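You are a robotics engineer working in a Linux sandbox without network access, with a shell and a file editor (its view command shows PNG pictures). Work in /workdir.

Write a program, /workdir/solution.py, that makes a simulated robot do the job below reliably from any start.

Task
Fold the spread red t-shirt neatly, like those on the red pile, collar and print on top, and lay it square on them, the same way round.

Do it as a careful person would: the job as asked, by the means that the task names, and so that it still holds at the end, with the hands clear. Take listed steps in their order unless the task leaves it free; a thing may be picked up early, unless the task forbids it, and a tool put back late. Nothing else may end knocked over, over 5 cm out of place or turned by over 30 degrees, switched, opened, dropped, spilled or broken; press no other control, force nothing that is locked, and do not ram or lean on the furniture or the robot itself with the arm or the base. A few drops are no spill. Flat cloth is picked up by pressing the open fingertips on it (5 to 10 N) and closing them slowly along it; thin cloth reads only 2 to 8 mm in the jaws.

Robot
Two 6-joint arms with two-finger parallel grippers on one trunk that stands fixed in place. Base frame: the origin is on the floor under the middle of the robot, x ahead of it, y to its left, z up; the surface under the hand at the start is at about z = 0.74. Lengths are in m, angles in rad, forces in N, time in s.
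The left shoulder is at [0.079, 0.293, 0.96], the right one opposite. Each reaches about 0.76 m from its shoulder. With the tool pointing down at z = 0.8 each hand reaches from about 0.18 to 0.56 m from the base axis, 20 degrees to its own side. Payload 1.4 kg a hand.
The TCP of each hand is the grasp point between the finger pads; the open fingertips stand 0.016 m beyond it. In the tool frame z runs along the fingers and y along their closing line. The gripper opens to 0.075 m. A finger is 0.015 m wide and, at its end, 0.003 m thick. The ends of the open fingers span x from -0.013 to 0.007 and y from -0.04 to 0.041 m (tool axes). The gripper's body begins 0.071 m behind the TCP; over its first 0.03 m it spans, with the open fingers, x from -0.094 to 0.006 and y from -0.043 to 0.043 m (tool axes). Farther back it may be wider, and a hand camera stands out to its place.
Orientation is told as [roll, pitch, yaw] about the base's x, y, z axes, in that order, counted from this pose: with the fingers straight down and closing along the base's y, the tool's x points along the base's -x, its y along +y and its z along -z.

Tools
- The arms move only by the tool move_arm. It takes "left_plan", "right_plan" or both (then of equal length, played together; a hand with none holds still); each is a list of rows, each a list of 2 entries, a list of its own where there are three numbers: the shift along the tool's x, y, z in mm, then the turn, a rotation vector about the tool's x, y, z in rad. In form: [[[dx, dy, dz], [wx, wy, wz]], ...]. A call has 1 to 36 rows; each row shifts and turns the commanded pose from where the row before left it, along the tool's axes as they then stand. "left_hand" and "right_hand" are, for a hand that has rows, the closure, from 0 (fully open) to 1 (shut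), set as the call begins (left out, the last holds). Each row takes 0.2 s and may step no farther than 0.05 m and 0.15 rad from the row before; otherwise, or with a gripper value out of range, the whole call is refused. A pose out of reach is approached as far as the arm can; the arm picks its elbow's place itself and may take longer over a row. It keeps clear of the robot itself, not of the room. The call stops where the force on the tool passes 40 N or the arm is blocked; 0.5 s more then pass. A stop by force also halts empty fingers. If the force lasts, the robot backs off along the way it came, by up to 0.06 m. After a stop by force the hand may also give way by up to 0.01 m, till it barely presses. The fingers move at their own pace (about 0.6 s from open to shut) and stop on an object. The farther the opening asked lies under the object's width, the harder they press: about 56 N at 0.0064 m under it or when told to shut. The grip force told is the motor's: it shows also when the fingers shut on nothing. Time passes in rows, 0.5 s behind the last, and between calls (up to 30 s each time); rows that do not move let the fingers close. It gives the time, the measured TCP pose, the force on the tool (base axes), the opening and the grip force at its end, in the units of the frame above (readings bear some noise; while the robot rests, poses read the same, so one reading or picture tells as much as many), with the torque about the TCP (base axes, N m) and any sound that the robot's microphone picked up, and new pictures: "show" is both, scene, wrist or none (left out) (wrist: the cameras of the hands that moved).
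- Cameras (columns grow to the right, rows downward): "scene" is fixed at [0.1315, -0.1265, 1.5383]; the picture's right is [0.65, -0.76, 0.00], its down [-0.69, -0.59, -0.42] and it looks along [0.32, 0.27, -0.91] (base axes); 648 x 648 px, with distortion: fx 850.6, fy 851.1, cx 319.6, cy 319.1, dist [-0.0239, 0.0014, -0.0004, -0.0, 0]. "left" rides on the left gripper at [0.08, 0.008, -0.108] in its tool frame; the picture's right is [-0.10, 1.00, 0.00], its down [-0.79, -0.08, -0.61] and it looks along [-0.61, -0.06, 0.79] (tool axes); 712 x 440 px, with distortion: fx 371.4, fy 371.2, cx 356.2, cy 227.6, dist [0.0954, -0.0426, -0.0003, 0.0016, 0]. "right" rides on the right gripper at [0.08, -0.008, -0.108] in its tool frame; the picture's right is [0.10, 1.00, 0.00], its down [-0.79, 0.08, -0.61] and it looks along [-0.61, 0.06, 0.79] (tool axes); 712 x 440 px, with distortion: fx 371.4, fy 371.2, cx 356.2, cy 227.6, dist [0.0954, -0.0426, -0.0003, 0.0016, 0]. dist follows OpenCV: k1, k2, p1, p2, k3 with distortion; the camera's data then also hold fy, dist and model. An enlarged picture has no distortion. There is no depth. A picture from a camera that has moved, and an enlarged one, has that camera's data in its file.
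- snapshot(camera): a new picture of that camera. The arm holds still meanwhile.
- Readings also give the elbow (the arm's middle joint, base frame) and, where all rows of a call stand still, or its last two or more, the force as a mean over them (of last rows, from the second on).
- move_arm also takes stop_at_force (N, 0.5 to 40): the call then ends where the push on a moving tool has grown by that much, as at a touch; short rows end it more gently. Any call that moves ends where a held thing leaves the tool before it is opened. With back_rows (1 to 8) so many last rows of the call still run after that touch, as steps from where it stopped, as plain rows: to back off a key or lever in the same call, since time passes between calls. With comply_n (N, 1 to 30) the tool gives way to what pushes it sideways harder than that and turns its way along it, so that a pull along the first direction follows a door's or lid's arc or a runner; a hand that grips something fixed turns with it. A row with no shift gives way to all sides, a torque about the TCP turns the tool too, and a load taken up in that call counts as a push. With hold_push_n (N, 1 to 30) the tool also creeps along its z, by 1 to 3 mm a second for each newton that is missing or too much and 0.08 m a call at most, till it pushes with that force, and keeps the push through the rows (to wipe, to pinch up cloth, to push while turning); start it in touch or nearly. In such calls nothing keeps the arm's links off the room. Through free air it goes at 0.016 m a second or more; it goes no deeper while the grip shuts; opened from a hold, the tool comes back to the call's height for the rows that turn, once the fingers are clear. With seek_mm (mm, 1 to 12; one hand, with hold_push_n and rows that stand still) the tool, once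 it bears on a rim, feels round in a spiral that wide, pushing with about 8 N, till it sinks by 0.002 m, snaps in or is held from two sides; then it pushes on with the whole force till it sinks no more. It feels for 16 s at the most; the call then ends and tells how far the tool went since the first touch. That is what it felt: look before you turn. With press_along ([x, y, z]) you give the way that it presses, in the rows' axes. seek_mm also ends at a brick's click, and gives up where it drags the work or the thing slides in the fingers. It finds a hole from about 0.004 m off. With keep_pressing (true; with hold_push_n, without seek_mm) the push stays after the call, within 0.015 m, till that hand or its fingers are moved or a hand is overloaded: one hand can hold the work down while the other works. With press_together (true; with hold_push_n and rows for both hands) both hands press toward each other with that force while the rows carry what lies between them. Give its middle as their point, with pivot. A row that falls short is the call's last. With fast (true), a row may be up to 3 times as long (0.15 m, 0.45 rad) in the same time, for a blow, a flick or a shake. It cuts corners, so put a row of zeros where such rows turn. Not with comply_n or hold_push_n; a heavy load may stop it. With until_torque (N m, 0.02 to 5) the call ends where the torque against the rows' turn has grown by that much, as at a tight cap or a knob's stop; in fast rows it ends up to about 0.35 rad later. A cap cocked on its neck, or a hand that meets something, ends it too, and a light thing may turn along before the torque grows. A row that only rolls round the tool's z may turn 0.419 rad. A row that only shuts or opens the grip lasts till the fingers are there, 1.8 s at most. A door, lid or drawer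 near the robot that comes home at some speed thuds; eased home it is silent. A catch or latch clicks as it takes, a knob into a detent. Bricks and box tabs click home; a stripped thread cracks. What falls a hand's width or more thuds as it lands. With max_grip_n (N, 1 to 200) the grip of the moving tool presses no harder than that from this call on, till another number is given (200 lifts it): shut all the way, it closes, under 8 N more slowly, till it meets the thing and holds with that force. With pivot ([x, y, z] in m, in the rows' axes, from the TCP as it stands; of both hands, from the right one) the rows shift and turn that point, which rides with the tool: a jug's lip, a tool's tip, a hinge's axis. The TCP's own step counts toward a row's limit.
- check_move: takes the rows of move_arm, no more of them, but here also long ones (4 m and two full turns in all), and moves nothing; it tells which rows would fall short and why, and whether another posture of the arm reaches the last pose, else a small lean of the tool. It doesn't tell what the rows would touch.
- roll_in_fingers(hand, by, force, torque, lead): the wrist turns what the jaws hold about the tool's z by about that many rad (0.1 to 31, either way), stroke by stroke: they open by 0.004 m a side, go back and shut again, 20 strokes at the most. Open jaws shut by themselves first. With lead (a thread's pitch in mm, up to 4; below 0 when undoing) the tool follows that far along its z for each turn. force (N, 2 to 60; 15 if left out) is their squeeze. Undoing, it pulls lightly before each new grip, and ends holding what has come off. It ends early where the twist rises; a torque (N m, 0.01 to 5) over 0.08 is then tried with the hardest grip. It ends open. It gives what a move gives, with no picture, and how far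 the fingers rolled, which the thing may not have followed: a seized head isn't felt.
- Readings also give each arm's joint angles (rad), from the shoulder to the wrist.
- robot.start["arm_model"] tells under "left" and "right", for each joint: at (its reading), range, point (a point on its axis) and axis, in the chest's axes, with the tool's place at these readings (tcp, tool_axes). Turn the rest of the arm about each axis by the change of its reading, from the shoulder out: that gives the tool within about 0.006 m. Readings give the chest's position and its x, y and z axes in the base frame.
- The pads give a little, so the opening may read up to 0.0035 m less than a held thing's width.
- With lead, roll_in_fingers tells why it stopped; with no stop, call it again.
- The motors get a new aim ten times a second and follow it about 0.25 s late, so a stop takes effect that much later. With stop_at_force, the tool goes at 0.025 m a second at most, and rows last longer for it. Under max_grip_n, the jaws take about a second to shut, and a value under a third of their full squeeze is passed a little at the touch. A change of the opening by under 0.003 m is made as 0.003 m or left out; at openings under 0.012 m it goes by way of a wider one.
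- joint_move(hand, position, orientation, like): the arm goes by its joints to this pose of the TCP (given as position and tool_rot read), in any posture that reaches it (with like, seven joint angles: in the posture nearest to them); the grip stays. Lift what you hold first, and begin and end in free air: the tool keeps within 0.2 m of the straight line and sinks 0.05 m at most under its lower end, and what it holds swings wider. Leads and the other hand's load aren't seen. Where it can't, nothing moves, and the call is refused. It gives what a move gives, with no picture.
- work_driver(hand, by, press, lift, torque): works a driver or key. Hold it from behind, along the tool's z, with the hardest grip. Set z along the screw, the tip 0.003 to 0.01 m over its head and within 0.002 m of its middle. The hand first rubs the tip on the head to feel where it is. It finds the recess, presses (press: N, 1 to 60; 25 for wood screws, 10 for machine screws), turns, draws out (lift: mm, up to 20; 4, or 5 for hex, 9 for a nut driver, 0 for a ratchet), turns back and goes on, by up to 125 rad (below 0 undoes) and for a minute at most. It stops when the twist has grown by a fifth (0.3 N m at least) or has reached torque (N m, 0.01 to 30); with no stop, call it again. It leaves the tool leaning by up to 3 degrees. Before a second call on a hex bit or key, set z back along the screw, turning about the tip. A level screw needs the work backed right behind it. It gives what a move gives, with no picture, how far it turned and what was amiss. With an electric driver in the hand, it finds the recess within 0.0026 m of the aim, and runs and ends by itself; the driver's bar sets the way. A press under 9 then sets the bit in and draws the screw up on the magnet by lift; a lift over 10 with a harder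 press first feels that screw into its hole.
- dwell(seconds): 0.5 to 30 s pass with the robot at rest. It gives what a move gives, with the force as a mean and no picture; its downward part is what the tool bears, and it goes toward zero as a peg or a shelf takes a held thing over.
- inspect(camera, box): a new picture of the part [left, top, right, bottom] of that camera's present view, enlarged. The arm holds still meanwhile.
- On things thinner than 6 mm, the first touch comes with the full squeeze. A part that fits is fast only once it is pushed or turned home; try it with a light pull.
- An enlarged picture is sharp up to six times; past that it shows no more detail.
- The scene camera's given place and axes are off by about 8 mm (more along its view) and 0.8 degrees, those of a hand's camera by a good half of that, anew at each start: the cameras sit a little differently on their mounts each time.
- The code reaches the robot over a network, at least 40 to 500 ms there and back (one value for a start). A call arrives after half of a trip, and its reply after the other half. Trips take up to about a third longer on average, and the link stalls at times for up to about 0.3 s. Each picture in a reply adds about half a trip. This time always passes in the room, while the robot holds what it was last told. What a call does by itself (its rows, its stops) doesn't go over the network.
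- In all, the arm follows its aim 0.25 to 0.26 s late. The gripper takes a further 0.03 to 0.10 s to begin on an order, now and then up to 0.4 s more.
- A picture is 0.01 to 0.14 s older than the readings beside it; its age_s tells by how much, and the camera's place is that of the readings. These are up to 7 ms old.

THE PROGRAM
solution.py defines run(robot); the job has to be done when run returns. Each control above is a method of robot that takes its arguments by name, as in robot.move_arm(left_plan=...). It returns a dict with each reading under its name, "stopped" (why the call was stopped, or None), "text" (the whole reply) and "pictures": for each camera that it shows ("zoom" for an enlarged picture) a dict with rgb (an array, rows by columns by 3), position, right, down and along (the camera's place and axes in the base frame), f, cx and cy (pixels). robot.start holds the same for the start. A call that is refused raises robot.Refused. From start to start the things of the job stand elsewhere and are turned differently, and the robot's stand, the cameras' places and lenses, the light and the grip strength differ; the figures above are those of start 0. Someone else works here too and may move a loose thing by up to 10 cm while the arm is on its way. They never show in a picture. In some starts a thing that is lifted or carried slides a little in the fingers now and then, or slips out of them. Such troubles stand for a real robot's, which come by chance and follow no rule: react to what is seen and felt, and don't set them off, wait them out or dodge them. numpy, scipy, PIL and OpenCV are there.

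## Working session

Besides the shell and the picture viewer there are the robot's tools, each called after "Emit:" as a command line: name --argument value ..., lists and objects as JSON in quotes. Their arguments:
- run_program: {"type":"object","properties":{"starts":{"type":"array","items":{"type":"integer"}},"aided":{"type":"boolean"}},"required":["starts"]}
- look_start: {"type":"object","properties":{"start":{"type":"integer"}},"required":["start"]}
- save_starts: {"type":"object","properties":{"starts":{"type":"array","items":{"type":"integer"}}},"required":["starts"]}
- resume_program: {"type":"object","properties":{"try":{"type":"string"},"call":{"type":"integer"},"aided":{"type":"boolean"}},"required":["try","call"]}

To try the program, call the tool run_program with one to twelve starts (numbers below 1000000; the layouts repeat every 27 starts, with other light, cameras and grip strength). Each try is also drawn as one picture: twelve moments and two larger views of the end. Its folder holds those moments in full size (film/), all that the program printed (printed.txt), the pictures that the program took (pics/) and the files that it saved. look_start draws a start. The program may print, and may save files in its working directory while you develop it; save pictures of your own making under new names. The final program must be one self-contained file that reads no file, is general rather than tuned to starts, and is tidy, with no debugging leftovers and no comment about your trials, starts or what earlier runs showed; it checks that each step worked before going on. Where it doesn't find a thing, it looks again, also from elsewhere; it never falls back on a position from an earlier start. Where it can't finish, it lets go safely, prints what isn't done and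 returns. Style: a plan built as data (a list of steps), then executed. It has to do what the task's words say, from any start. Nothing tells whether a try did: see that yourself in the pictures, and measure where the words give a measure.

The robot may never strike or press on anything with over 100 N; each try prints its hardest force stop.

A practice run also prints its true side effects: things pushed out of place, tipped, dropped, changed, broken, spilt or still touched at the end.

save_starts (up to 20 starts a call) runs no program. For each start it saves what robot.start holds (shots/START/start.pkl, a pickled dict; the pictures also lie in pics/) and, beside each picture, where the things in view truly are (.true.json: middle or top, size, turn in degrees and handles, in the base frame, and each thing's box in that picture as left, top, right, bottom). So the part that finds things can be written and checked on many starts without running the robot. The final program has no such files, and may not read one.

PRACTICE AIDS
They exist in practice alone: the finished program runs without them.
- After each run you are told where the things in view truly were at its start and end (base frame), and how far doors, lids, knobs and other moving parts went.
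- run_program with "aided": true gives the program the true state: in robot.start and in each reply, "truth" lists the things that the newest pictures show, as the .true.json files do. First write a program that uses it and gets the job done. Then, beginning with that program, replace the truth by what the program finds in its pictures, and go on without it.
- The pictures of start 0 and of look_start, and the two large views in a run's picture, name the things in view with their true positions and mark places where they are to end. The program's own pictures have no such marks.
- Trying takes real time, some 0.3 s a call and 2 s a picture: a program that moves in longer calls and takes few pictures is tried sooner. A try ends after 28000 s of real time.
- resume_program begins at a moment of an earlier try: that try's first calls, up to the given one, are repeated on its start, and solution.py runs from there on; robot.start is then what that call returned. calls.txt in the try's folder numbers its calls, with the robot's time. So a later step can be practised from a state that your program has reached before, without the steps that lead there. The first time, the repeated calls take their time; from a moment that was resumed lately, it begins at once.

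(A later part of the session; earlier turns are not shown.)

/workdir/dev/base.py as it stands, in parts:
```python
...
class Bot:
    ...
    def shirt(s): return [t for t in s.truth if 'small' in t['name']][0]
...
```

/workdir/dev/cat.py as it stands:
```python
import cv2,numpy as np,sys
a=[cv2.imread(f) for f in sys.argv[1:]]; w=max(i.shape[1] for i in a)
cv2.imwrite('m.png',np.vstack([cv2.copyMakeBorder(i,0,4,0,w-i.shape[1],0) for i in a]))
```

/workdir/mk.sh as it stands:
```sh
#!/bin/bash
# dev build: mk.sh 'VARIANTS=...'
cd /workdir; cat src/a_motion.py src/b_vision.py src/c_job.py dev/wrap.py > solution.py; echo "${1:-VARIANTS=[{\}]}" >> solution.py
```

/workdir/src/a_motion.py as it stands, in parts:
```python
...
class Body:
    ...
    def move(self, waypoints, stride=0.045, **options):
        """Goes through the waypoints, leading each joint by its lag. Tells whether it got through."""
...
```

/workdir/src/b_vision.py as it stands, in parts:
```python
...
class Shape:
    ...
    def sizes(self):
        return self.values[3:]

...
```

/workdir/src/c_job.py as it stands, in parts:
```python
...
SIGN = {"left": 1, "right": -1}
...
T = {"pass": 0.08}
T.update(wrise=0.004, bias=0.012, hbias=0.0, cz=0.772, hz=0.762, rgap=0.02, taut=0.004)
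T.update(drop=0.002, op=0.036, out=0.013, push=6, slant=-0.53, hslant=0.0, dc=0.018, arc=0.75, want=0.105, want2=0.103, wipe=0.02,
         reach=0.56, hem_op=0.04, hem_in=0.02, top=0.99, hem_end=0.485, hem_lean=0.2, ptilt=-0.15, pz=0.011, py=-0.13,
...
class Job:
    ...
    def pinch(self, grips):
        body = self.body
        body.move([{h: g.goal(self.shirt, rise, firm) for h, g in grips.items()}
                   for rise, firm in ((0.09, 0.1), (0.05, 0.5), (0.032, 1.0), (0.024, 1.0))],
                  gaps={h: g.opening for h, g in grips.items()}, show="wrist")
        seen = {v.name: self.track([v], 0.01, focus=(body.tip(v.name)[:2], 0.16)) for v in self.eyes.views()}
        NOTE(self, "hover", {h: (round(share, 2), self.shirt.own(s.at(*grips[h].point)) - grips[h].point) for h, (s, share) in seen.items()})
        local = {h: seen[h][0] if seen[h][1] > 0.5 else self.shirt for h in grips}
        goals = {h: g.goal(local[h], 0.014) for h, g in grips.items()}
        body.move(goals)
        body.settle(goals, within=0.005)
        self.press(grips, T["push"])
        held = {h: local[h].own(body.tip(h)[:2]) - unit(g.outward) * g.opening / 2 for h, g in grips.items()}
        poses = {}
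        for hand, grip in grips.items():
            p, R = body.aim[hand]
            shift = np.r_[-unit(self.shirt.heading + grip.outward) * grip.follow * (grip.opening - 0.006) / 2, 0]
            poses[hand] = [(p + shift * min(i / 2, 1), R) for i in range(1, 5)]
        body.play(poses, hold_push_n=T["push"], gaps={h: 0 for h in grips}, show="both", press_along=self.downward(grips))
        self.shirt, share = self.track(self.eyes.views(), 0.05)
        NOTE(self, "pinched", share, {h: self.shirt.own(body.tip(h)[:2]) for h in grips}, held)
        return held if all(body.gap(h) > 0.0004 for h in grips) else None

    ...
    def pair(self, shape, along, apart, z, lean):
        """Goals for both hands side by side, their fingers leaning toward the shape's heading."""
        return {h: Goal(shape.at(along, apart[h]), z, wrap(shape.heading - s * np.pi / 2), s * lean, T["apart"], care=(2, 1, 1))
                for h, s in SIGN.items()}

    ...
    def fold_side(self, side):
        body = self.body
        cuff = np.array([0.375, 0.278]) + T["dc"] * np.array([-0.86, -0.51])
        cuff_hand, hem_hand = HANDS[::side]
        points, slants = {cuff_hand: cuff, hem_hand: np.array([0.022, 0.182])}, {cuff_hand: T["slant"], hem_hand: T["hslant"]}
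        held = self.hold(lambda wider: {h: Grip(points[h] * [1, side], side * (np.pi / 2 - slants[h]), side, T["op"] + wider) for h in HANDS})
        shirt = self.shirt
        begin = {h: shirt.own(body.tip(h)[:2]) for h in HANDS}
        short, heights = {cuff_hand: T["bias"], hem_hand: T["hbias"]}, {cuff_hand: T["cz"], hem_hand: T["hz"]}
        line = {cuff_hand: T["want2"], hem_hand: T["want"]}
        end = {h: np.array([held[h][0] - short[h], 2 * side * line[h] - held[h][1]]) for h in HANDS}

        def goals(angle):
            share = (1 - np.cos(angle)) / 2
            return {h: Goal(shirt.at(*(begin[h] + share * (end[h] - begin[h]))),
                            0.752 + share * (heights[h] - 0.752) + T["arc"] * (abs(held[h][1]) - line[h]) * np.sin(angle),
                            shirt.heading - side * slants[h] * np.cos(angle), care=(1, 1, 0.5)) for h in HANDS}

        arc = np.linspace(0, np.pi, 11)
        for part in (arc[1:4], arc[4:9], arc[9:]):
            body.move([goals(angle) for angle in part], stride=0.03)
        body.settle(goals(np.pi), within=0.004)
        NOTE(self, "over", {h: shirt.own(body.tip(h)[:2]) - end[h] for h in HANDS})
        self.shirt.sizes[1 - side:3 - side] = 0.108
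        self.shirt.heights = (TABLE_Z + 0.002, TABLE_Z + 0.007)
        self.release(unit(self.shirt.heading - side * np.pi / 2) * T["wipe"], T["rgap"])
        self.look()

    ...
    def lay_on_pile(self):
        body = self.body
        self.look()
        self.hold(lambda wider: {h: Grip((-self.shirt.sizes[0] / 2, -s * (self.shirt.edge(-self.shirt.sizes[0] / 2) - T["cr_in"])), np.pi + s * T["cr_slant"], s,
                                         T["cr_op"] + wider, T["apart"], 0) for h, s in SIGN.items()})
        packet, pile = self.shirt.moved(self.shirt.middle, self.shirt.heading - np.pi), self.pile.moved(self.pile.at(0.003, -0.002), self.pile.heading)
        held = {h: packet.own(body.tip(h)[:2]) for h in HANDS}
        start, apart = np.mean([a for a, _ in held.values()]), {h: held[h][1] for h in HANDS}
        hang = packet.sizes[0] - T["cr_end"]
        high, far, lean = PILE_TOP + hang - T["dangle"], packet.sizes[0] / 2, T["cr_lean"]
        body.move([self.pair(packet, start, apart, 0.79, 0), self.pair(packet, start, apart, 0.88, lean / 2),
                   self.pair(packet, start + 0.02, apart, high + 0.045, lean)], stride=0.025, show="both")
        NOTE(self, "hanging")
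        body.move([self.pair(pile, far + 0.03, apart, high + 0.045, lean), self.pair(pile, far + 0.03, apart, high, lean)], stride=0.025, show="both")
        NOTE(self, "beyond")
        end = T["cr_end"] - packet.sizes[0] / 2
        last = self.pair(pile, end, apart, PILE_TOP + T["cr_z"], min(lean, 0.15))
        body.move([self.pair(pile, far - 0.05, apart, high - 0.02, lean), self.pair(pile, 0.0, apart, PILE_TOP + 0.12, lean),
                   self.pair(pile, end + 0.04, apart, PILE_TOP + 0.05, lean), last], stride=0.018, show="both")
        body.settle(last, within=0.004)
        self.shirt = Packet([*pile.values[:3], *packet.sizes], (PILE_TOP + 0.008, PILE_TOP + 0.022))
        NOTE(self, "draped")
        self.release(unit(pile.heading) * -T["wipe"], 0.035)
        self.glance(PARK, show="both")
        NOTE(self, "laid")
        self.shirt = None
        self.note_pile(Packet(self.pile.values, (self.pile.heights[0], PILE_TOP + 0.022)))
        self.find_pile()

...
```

View /workdir/dev/m.png

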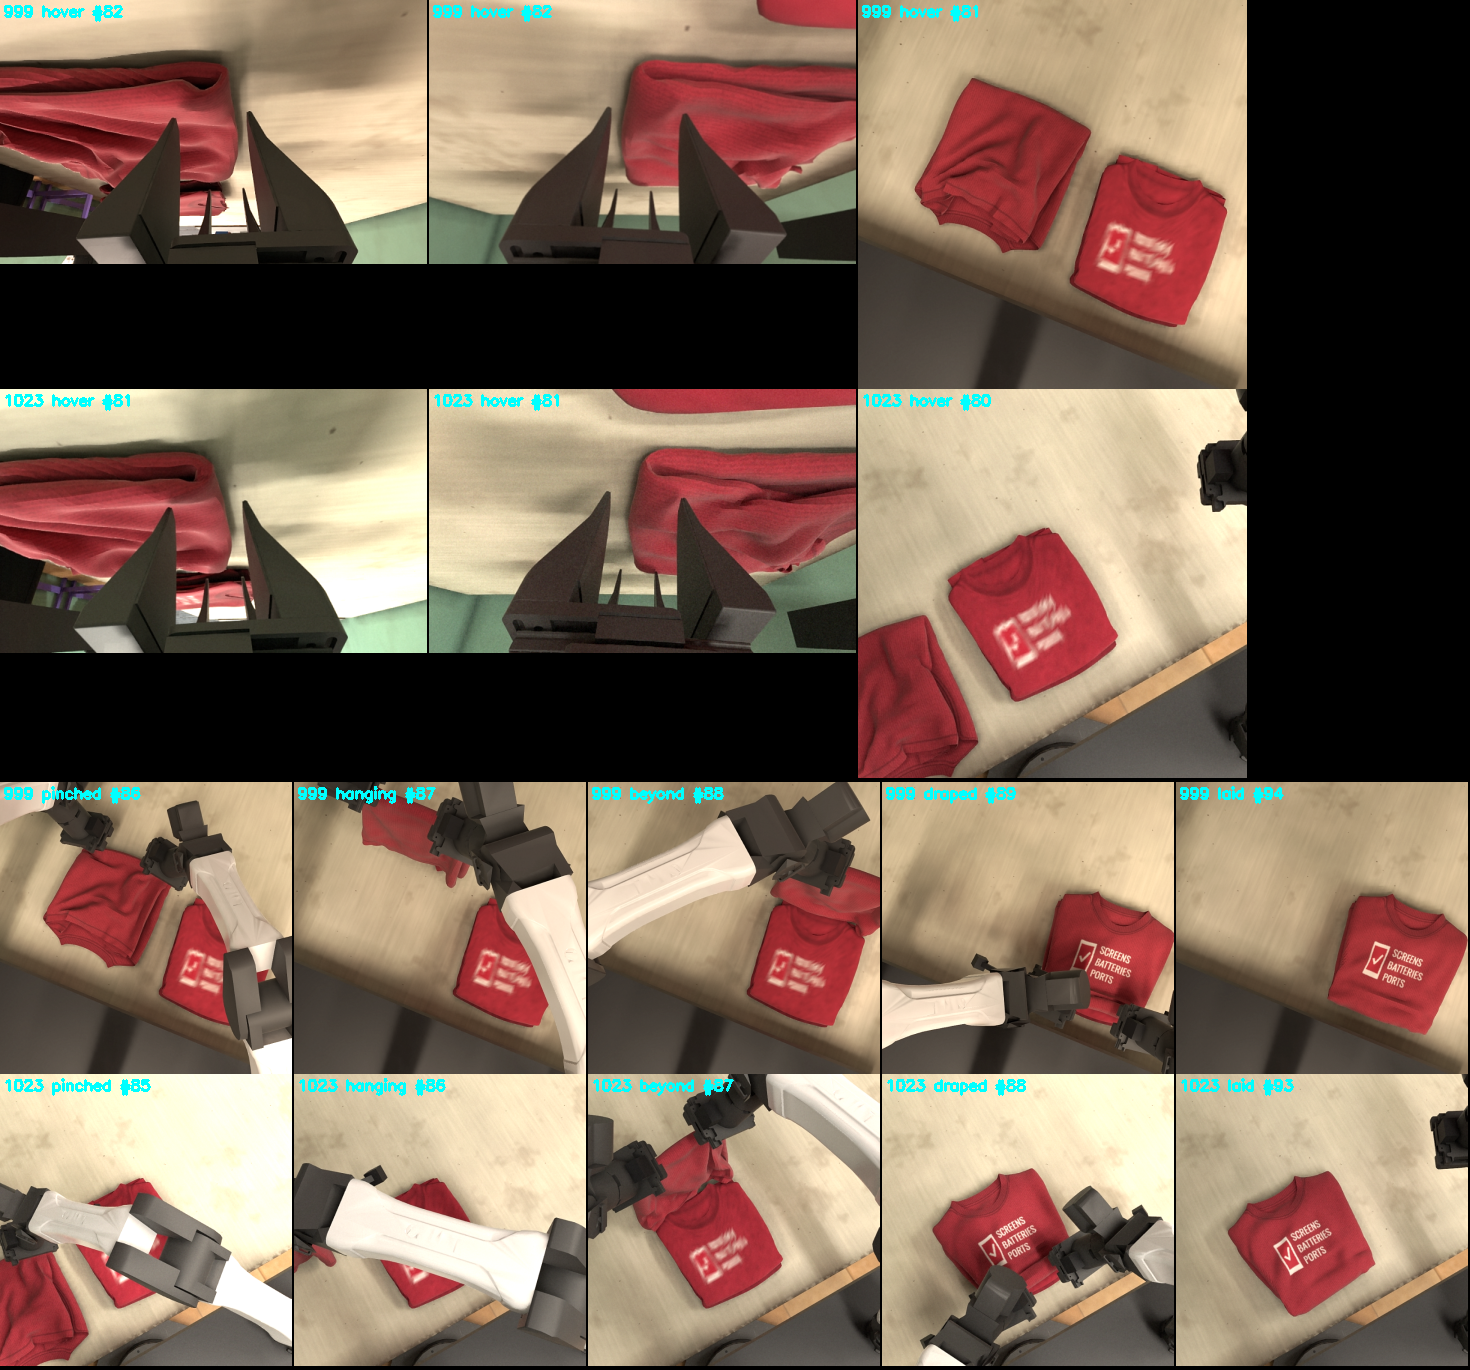

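```bash
cd /workdir && python3 - <<'EOF'
s=open('src/c_job.py').read()
s=s.replace('seen[h][0] if seen[h][1] > 0.5 else self.shirt','seen[h][0] if seen[h][1] > 0.5 and isinstance(self.shirt, Shirt) else self.shirt')
s=s.replace('want=0.105, want2=0.103','want=0.112, want2=0.119').replace('taut=0.004)','taut=0.008, cr_taut=0.004)')
s=s.replace('self.shirt.sizes[1 - side:3 - side] = 0.108','self.shirt.sizes[1 - side:3 - side] = 0.105')
s=s.replace('''        hang = packet.sizes[0] - T["cr_end"]
''','''        body.move(self.pair(packet, start, apart, 0.79, 0))
        apart = {h: apart[h] + s * T["cr_taut"] for h, s in SIGN.items()}
        hang = packet.sizes[0] - T["cr_end"]
''')
s=s.replace('body.move([self.pair(packet, start, apart, 0.79, 0), self.pair(packet, start, apart, 0.88, lean / 2),','body.move([self.pair(packet, start, apart, 0.88, lean / 2),')
open('src/c_job.py','w').write(s)
EOF
./mk.sh 'VARIANTS=[dict(cr_lean=0.0,cr_taut=0.005),dict(taut=0.011,cr_lean=0.15,cr_taut=0.005),dict(bias=0.016,want2=0.122,cr_lean=0.1,cr_taut=0.0)]' && OMP_NUM_THREADS=1 python3 dev/mock2.py 0 2>&1 | grep -E "Not|Error|start|cpu|File|MOCK" | uniq
```

```text
== start 0
cpu 6.8 sim 236
```

Emit:
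run_program --starts '[1038,1039,1040,1041,1042,1043,1044,1045,1046,1047,1048,1049]' --aided true

```text
start 1038: the program ran to its end; ended at 262 s after 105 calls; force stops 0; side effects: none; picture: runs/024_start1038/film.png
truly, at the start (base frame, m): small red t-shirt middle [0.49, -0.033, 0.742], its own corners (two of the hem, then the upper outer ends) [[0.274, -0.266, 0.742], [0.198, 0.09, 0.743], [0.556, 0.262, 0.743], [0.672, -0.275, 0.743]], the middle of its top edge [0.709, 0.014, 0.742], 100% lying open; folded red t-shirt middle [0.332, -0.511, 0.771], turned -89.0 degrees; folded red t-shirt middle [0.329, -0.508, 0.75], turned -91.0 degrees
truly, at the end (base frame, m): small red t-shirt middle [0.301, -0.503, 0.792], its own corners (two of the hem, then the upper outer ends) [[0.406, -0.407, 0.785], [0.382, -0.594, 0.795], [0.348, -0.489, 0.786], [0.339, -0.541, 0.799]], the middle of its top edge [0.431, -0.51, 0.783], 31% lying open; folded red t-shirt middle [0.319, -0.51, 0.75], turned -95.0 degrees

start 1039: the program ran to its end; ended at 259 s after 107 calls; force stops 0; side effects: none; picture: runs/024_start1039/film.png
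truly, at the start (base frame, m): small red t-shirt middle [0.432, 0.043, 0.742], its own corners (two of the hem, then the upper outer ends) [[0.173, -0.141, 0.742], [0.171, 0.224, 0.743], [0.558, 0.318, 0.743], [0.56, -0.231, 0.743]], the middle of its top edge [0.656, 0.044, 0.742], 100% lying open; folded red t-shirt middle [0.332, -0.461, 0.771], turned -89.0 degrees; folded red t-shirt middle [0.329, -0.458, 0.75], turned -91.0 degrees
truly, at the end (base frame, m): small red t-shirt middle [0.309, -0.456, 0.789], its own corners (two of the hem, then the upper outer ends) [[0.405, -0.357, 0.767], [0.378, -0.587, 0.753], [0.352, -0.437, 0.788], [0.36, -0.457, 0.792]], the middle of its top edge [0.442, -0.461, 0.769], 34% lying open; folded red t-shirt middle [0.311, -0.468, 0.75], turned -96.0 degrees

start 1040: the program ran to its end; ended at 335 s after 110 calls; force stops 0; side effects: none; picture: runs/024_start1040/film.png
truly, at the start (base frame, m): small red t-shirt middle [0.469, 0.01, 0.742], its own corners (two of the hem, then the upper outer ends) [[0.198, -0.154, 0.742], [0.222, 0.209, 0.743], [0.614, 0.276, 0.743], [0.577, -0.272, 0.743]], the middle of its top edge [0.692, -0.005, 0.742], 100% lying open; folded red t-shirt middle [0.332, -0.461, 0.771], turned -89.0 degrees; folded red t-shirt middle [0.329, -0.458, 0.75], turned -91.0 degrees
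truly, at the end (base frame, m): small red t-shirt middle [0.314, -0.463, 0.795], its own corners (two of the hem, then the upper outer ends) [[0.42, -0.397, 0.79], [0.391, -0.545, 0.795], [0.372, -0.445, 0.788], [0.379, -0.502, 0.803]], the middle of its top edge [0.448, -0.499, 0.783], 29% lying open; folded red t-shirt middle [0.337, -0.451, 0.771], turned -94.0 degrees; folded red t-shirt middle [0.332, -0.457, 0.75], turned -96.0 degrees

start 1041: the program ran to its end; ended at 157 s after 59 calls; force stops 0; side effects: none; picture: runs/024_start1041/film.png
truly, at the start (base frame, m): small red t-shirt middle [0.493, 0.04, 0.742], its own corners (two of the hem, then the upper outer ends) [[0.231, -0.139, 0.742], [0.236, 0.226, 0.743], [0.624, 0.312, 0.743], [0.616, -0.237, 0.743]], the middle of its top edge [0.717, 0.036, 0.742], 100% lying open; folded red t-shirt middle [0.332, -0.461, 0.771], turned -89.0 degrees; folded red t-shirt middle [0.329, -0.458, 0.75], turned -91.0 degrees
truly, at the end (base frame, m): small red t-shirt middle [0.477, -0.031, 0.746], its own corners (two of the hem, then the upper outer ends) [[0.233, -0.088, 0.762], [0.236, 0.008, 0.754], [0.571, -0.071, 0.764], [0.591, 0.025, 0.753]], the middle of its top edge [0.699, -0.036, 0.742], 55% lying open; folded red t-shirt middle [0.332, -0.461, 0.771], turned -89.0 degrees; folded red t-shirt middle [0.329, -0.458, 0.75], turned -91.0 degrees
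Not done: fold the hem up to the collar - the cloth could not be pinched

start 1042: the program ran to its end; ended at 280 s after 107 calls; force stops 0; side effects: none; picture: runs/024_start1042/film.png
truly, at the start (base frame, m): small red t-shirt middle [0.449, 0.035, 0.742], its own corners (two of the hem, then the upper outer ends) [[0.199, -0.161, 0.742], [0.18, 0.203, 0.743], [0.561, 0.316, 0.743], [0.59, -0.232, 0.743]], the middle of its top edge [0.673, 0.047, 0.742], 100% lying open; folded red t-shirt middle [0.332, -0.461, 0.771], turned -89.0 degrees; folded red t-shirt middle [0.329, -0.458, 0.75], turned -91.0 degrees
truly, at the end (base frame, m): small red t-shirt middle [0.304, -0.453, 0.793], its own corners (two of the hem, then the upper outer ends) [[0.399, -0.384, 0.787], [0.388, -0.556, 0.785], [0.347, -0.427, 0.793], [0.361, -0.481, 0.796]], the middle of its top edge [0.435, -0.463, 0.783], 31% lying open; folded red t-shirt middle [0.315, -0.459, 0.75], turned -95.0 degrees

start 1043: the program ran to its end; ended at 291 s after 107 calls; force stops 0; side effects: none; picture: runs/024_start1043/film.png
truly, at the start (base frame, m): small red t-shirt middle [0.492, 0.136, 0.742], its own corners (two of the hem, then the upper outer ends) [[0.241, -0.058, 0.742], [0.224, 0.306, 0.743], [0.606, 0.416, 0.743], [0.632, -0.132, 0.743]], the middle of its top edge [0.716, 0.147, 0.742], 100% lying open; folded red t-shirt middle [0.332, -0.361, 0.771], turned -89.0 degrees; folded red t-shirt middle [0.329, -0.358, 0.75], turned -91.0 degrees
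truly, at the end (base frame, m): small red t-shirt middle [0.313, -0.361, 0.793], its own corners (two of the hem, then the upper outer ends) [[0.435, -0.27, 0.787], [0.391, -0.462, 0.783], [0.352, -0.361, 0.786], [0.36, -0.376, 0.794]], the middle of its top edge [0.441, -0.394, 0.783], 32% lying open; folded red t-shirt middle [0.329, -0.352, 0.771], turned -92.0 degrees; folded red t-shirt middle [0.326, -0.355, 0.75], turned -95.0 degrees

start 1044: the program ran to its end; ended at 272 s after 106 calls; force stops 0; side effects: none; picture: runs/024_start1044/film.png
truly, at the start (base frame, m): small red t-shirt middle [0.497, 0.03, 0.742], its own corners (two of the hem, then the upper outer ends) [[0.27, -0.191, 0.742], [0.211, 0.169, 0.743], [0.578, 0.321, 0.743], [0.666, -0.22, 0.743]], the middle of its top edge [0.718, 0.066, 0.742], 100% lying open; folded red t-shirt middle [0.332, -0.461, 0.771], turned -89.0 degrees; folded red t-shirt middle [0.329, -0.458, 0.75], turned -91.0 degrees
truly, at the end (base frame, m): small red t-shirt middle [0.304, -0.459, 0.791], its own corners (two of the hem, then the upper outer ends) [[0.41, -0.361, 0.781], [0.394, -0.563, 0.79], [0.344, -0.445, 0.788], [0.354, -0.492, 0.798]], the middle of its top edge [0.439, -0.445, 0.78], 32% lying open; folded red t-shirt middle [0.315, -0.465, 0.75], turned -93.0 degrees

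start 1045: the program ran to its end; ended at 257 s after 106 calls; force stops 0; side effects: none; picture: runs/024_start1045/film.png
truly, at the start (base frame, m): small red t-shirt middle [0.462, 0.013, 0.742], its own corners (two of the hem, then the upper outer ends) [[0.178, -0.128, 0.742], [0.233, 0.233, 0.743], [0.629, 0.266, 0.743], [0.546, -0.277, 0.743]], the middle of its top edge [0.683, -0.02, 0.742], 100% lying open; folded red t-shirt middle [0.332, -0.461, 0.771], turned -89.0 degrees
truly, at the end (base frame, m): small red t-shirt middle [0.305, -0.466, 0.793], its own corners (two of the hem, then the upper outer ends) [[0.415, -0.369, 0.791], [0.405, -0.541, 0.786], [0.331, -0.445, 0.79], [0.347, -0.494, 0.799]], the middle of its top edge [0.431, -0.468, 0.783], 30% lying open; folded red t-shirt middle [0.319, -0.466, 0.771], turned -92.0 degrees; folded red t-shirt middle [0.317, -0.467, 0.75], turned -95.0 degrees

start 1046: the program ran to its end; ended at 257 s after 108 calls; force stops 0; side effects: none; picture: runs/024_start1046/film.png
truly, at the start (base frame, m): small red t-shirt middle [0.491, 0.088, 0.742], its own corners (two of the hem, then the upper outer ends) [[0.25, -0.118, 0.742], [0.215, 0.245, 0.743], [0.592, 0.373, 0.743], [0.643, -0.173, 0.743]], the middle of its top edge [0.714, 0.109, 0.742], 100% lying open; folded red t-shirt middle [0.383, -0.411, 0.771], turned -89.0 degrees; folded red t-shirt middle [0.38, -0.407, 0.75], turned -91.0 degrees
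truly, at the end (base frame, m): small red t-shirt middle [0.364, -0.422, 0.792], its own corners (two of the hem, then the upper outer ends) [[0.466, -0.334, 0.783], [0.452, -0.519, 0.789], [0.408, -0.4, 0.787], [0.394, -0.451, 0.799]], the middle of its top edge [0.499, -0.41, 0.783], 32% lying open; folded red t-shirt middle [0.381, -0.416, 0.771], turned -92.0 degrees; folded red t-shirt middle [0.379, -0.419, 0.75], turned -95.0 degrees

start 1047: the program ran to its end; ended at 274 s after 116 calls; force stops 0; side effects: none; picture: runs/024_start1047/film.png
truly, at the start (base frame, m): small red t-shirt middle [0.464, -0.013, 0.742], its own corners (two of the hem, then the upper outer ends) [[0.21, -0.203, 0.742], [0.199, 0.162, 0.743], [0.583, 0.265, 0.743], [0.599, -0.284, 0.743]], the middle of its top edge [0.688, -0.006, 0.742], 100% lying open; folded red t-shirt middle [0.332, -0.461, 0.771], turned -89.0 degrees; folded red t-shirt middle [0.329, -0.458, 0.75], turned -91.0 degrees
truly, at the end (base frame, m): small red t-shirt middle [0.357, -0.471, 0.794], its own corners (two of the hem, then the upper outer ends) [[0.386, -0.492, 0.783], [0.477, -0.414, 0.75], [0.438, -0.449, 0.804], [0.367, -0.417, 0.782]], the middle of its top edge [0.316, -0.349, 0.758], 32% lying open; folded red t-shirt middle [0.323, -0.46, 0.75], turned -95.0 degrees

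start 1048: the program ran to its end; ended at 278 s after 107 calls; force stops 1, the hardest at 40 N; side effects: none; picture: runs/024_start1048/film.png
truly, at the start (base frame, m): small red t-shirt middle [0.46, -0.077, 0.742], its own corners (two of the hem, then the upper outer ends) [[0.165, -0.196, 0.742], [0.248, 0.159, 0.743], [0.646, 0.161, 0.743], [0.521, -0.373, 0.743]], the middle of its top edge [0.678, -0.128, 0.742], 100% lying open; folded red t-shirt middle [0.332, -0.561, 0.771], turned -89.0 degrees; folded red t-shirt middle [0.329, -0.558, 0.75], turned -91.0 degrees
truly, at the end (base frame, m): small red t-shirt middle [0.313, -0.562, 0.791], its own corners (two of the hem, then the upper outer ends) [[0.424, -0.476, 0.786], [0.398, -0.678, 0.771], [0.354, -0.53, 0.792], [0.363, -0.599, 0.794]], the middle of its top edge [0.442, -0.578, 0.777], 32% lying open

start 1049: the program ran to its end; ended at 265 s after 102 calls; force stops 0; side effects: none; picture: runs/024_start1049/film.png
truly, at the start (base frame, m): small red t-shirt middle [0.485, 0.035, 0.742], its own corners (two of the hem, then the upper outer ends) [[0.217, -0.134, 0.742], [0.235, 0.23, 0.743], [0.625, 0.303, 0.743], [0.598, -0.245, 0.743]], the middle of its top edge [0.709, 0.024, 0.742], 100% lying open; folded red t-shirt middle [0.332, -0.461, 0.771], turned -89.0 degrees; folded red t-shirt middle [0.329, -0.458, 0.75], turned -91.0 degrees
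truly, at the end (base frame, m): small red t-shirt middle [0.337, -0.457, 0.795], its own corners (two of the hem, then the upper outer ends) [[0.461, -0.404, 0.79], [0.417, -0.527, 0.797], [0.382, -0.427, 0.79], [0.368, -0.501, 0.801]], the middle of its top edge [0.454, -0.49, 0.783], 28% lying open; folded red t-shirt middle [0.342, -0.458, 0.75], turned -95.0 degrees
```

```bash
cd /workdir/dev && BARE=1 python3 stage.py 024 'fold the left' look last 6 0.0015 -0.03,0.53,-0.17,0.18 && cp m.png m1.png && BARE=1 python3 stage.py 024 'fold the hem' look last 6 0.0015 -0.16,0.17,-0.175,0.175 && cp m.png m2.png && python3 cat.py m1.png m2.png && cp m.png a.png; BARE=1 python3 stage.py 024 'lay the shirt' look last 6 0.0014 -0.17,0.17,-0.165,0.165 && cp m.png m1.png;  BARE=1 python3 stage.py 024 'lay the shirt' laid last 6 0.0014 -0.18,0.18,-0.165,0.165 && cp m.png m2.png && python3 cat.py m1.png m2.png
```

```text
(no output)
```

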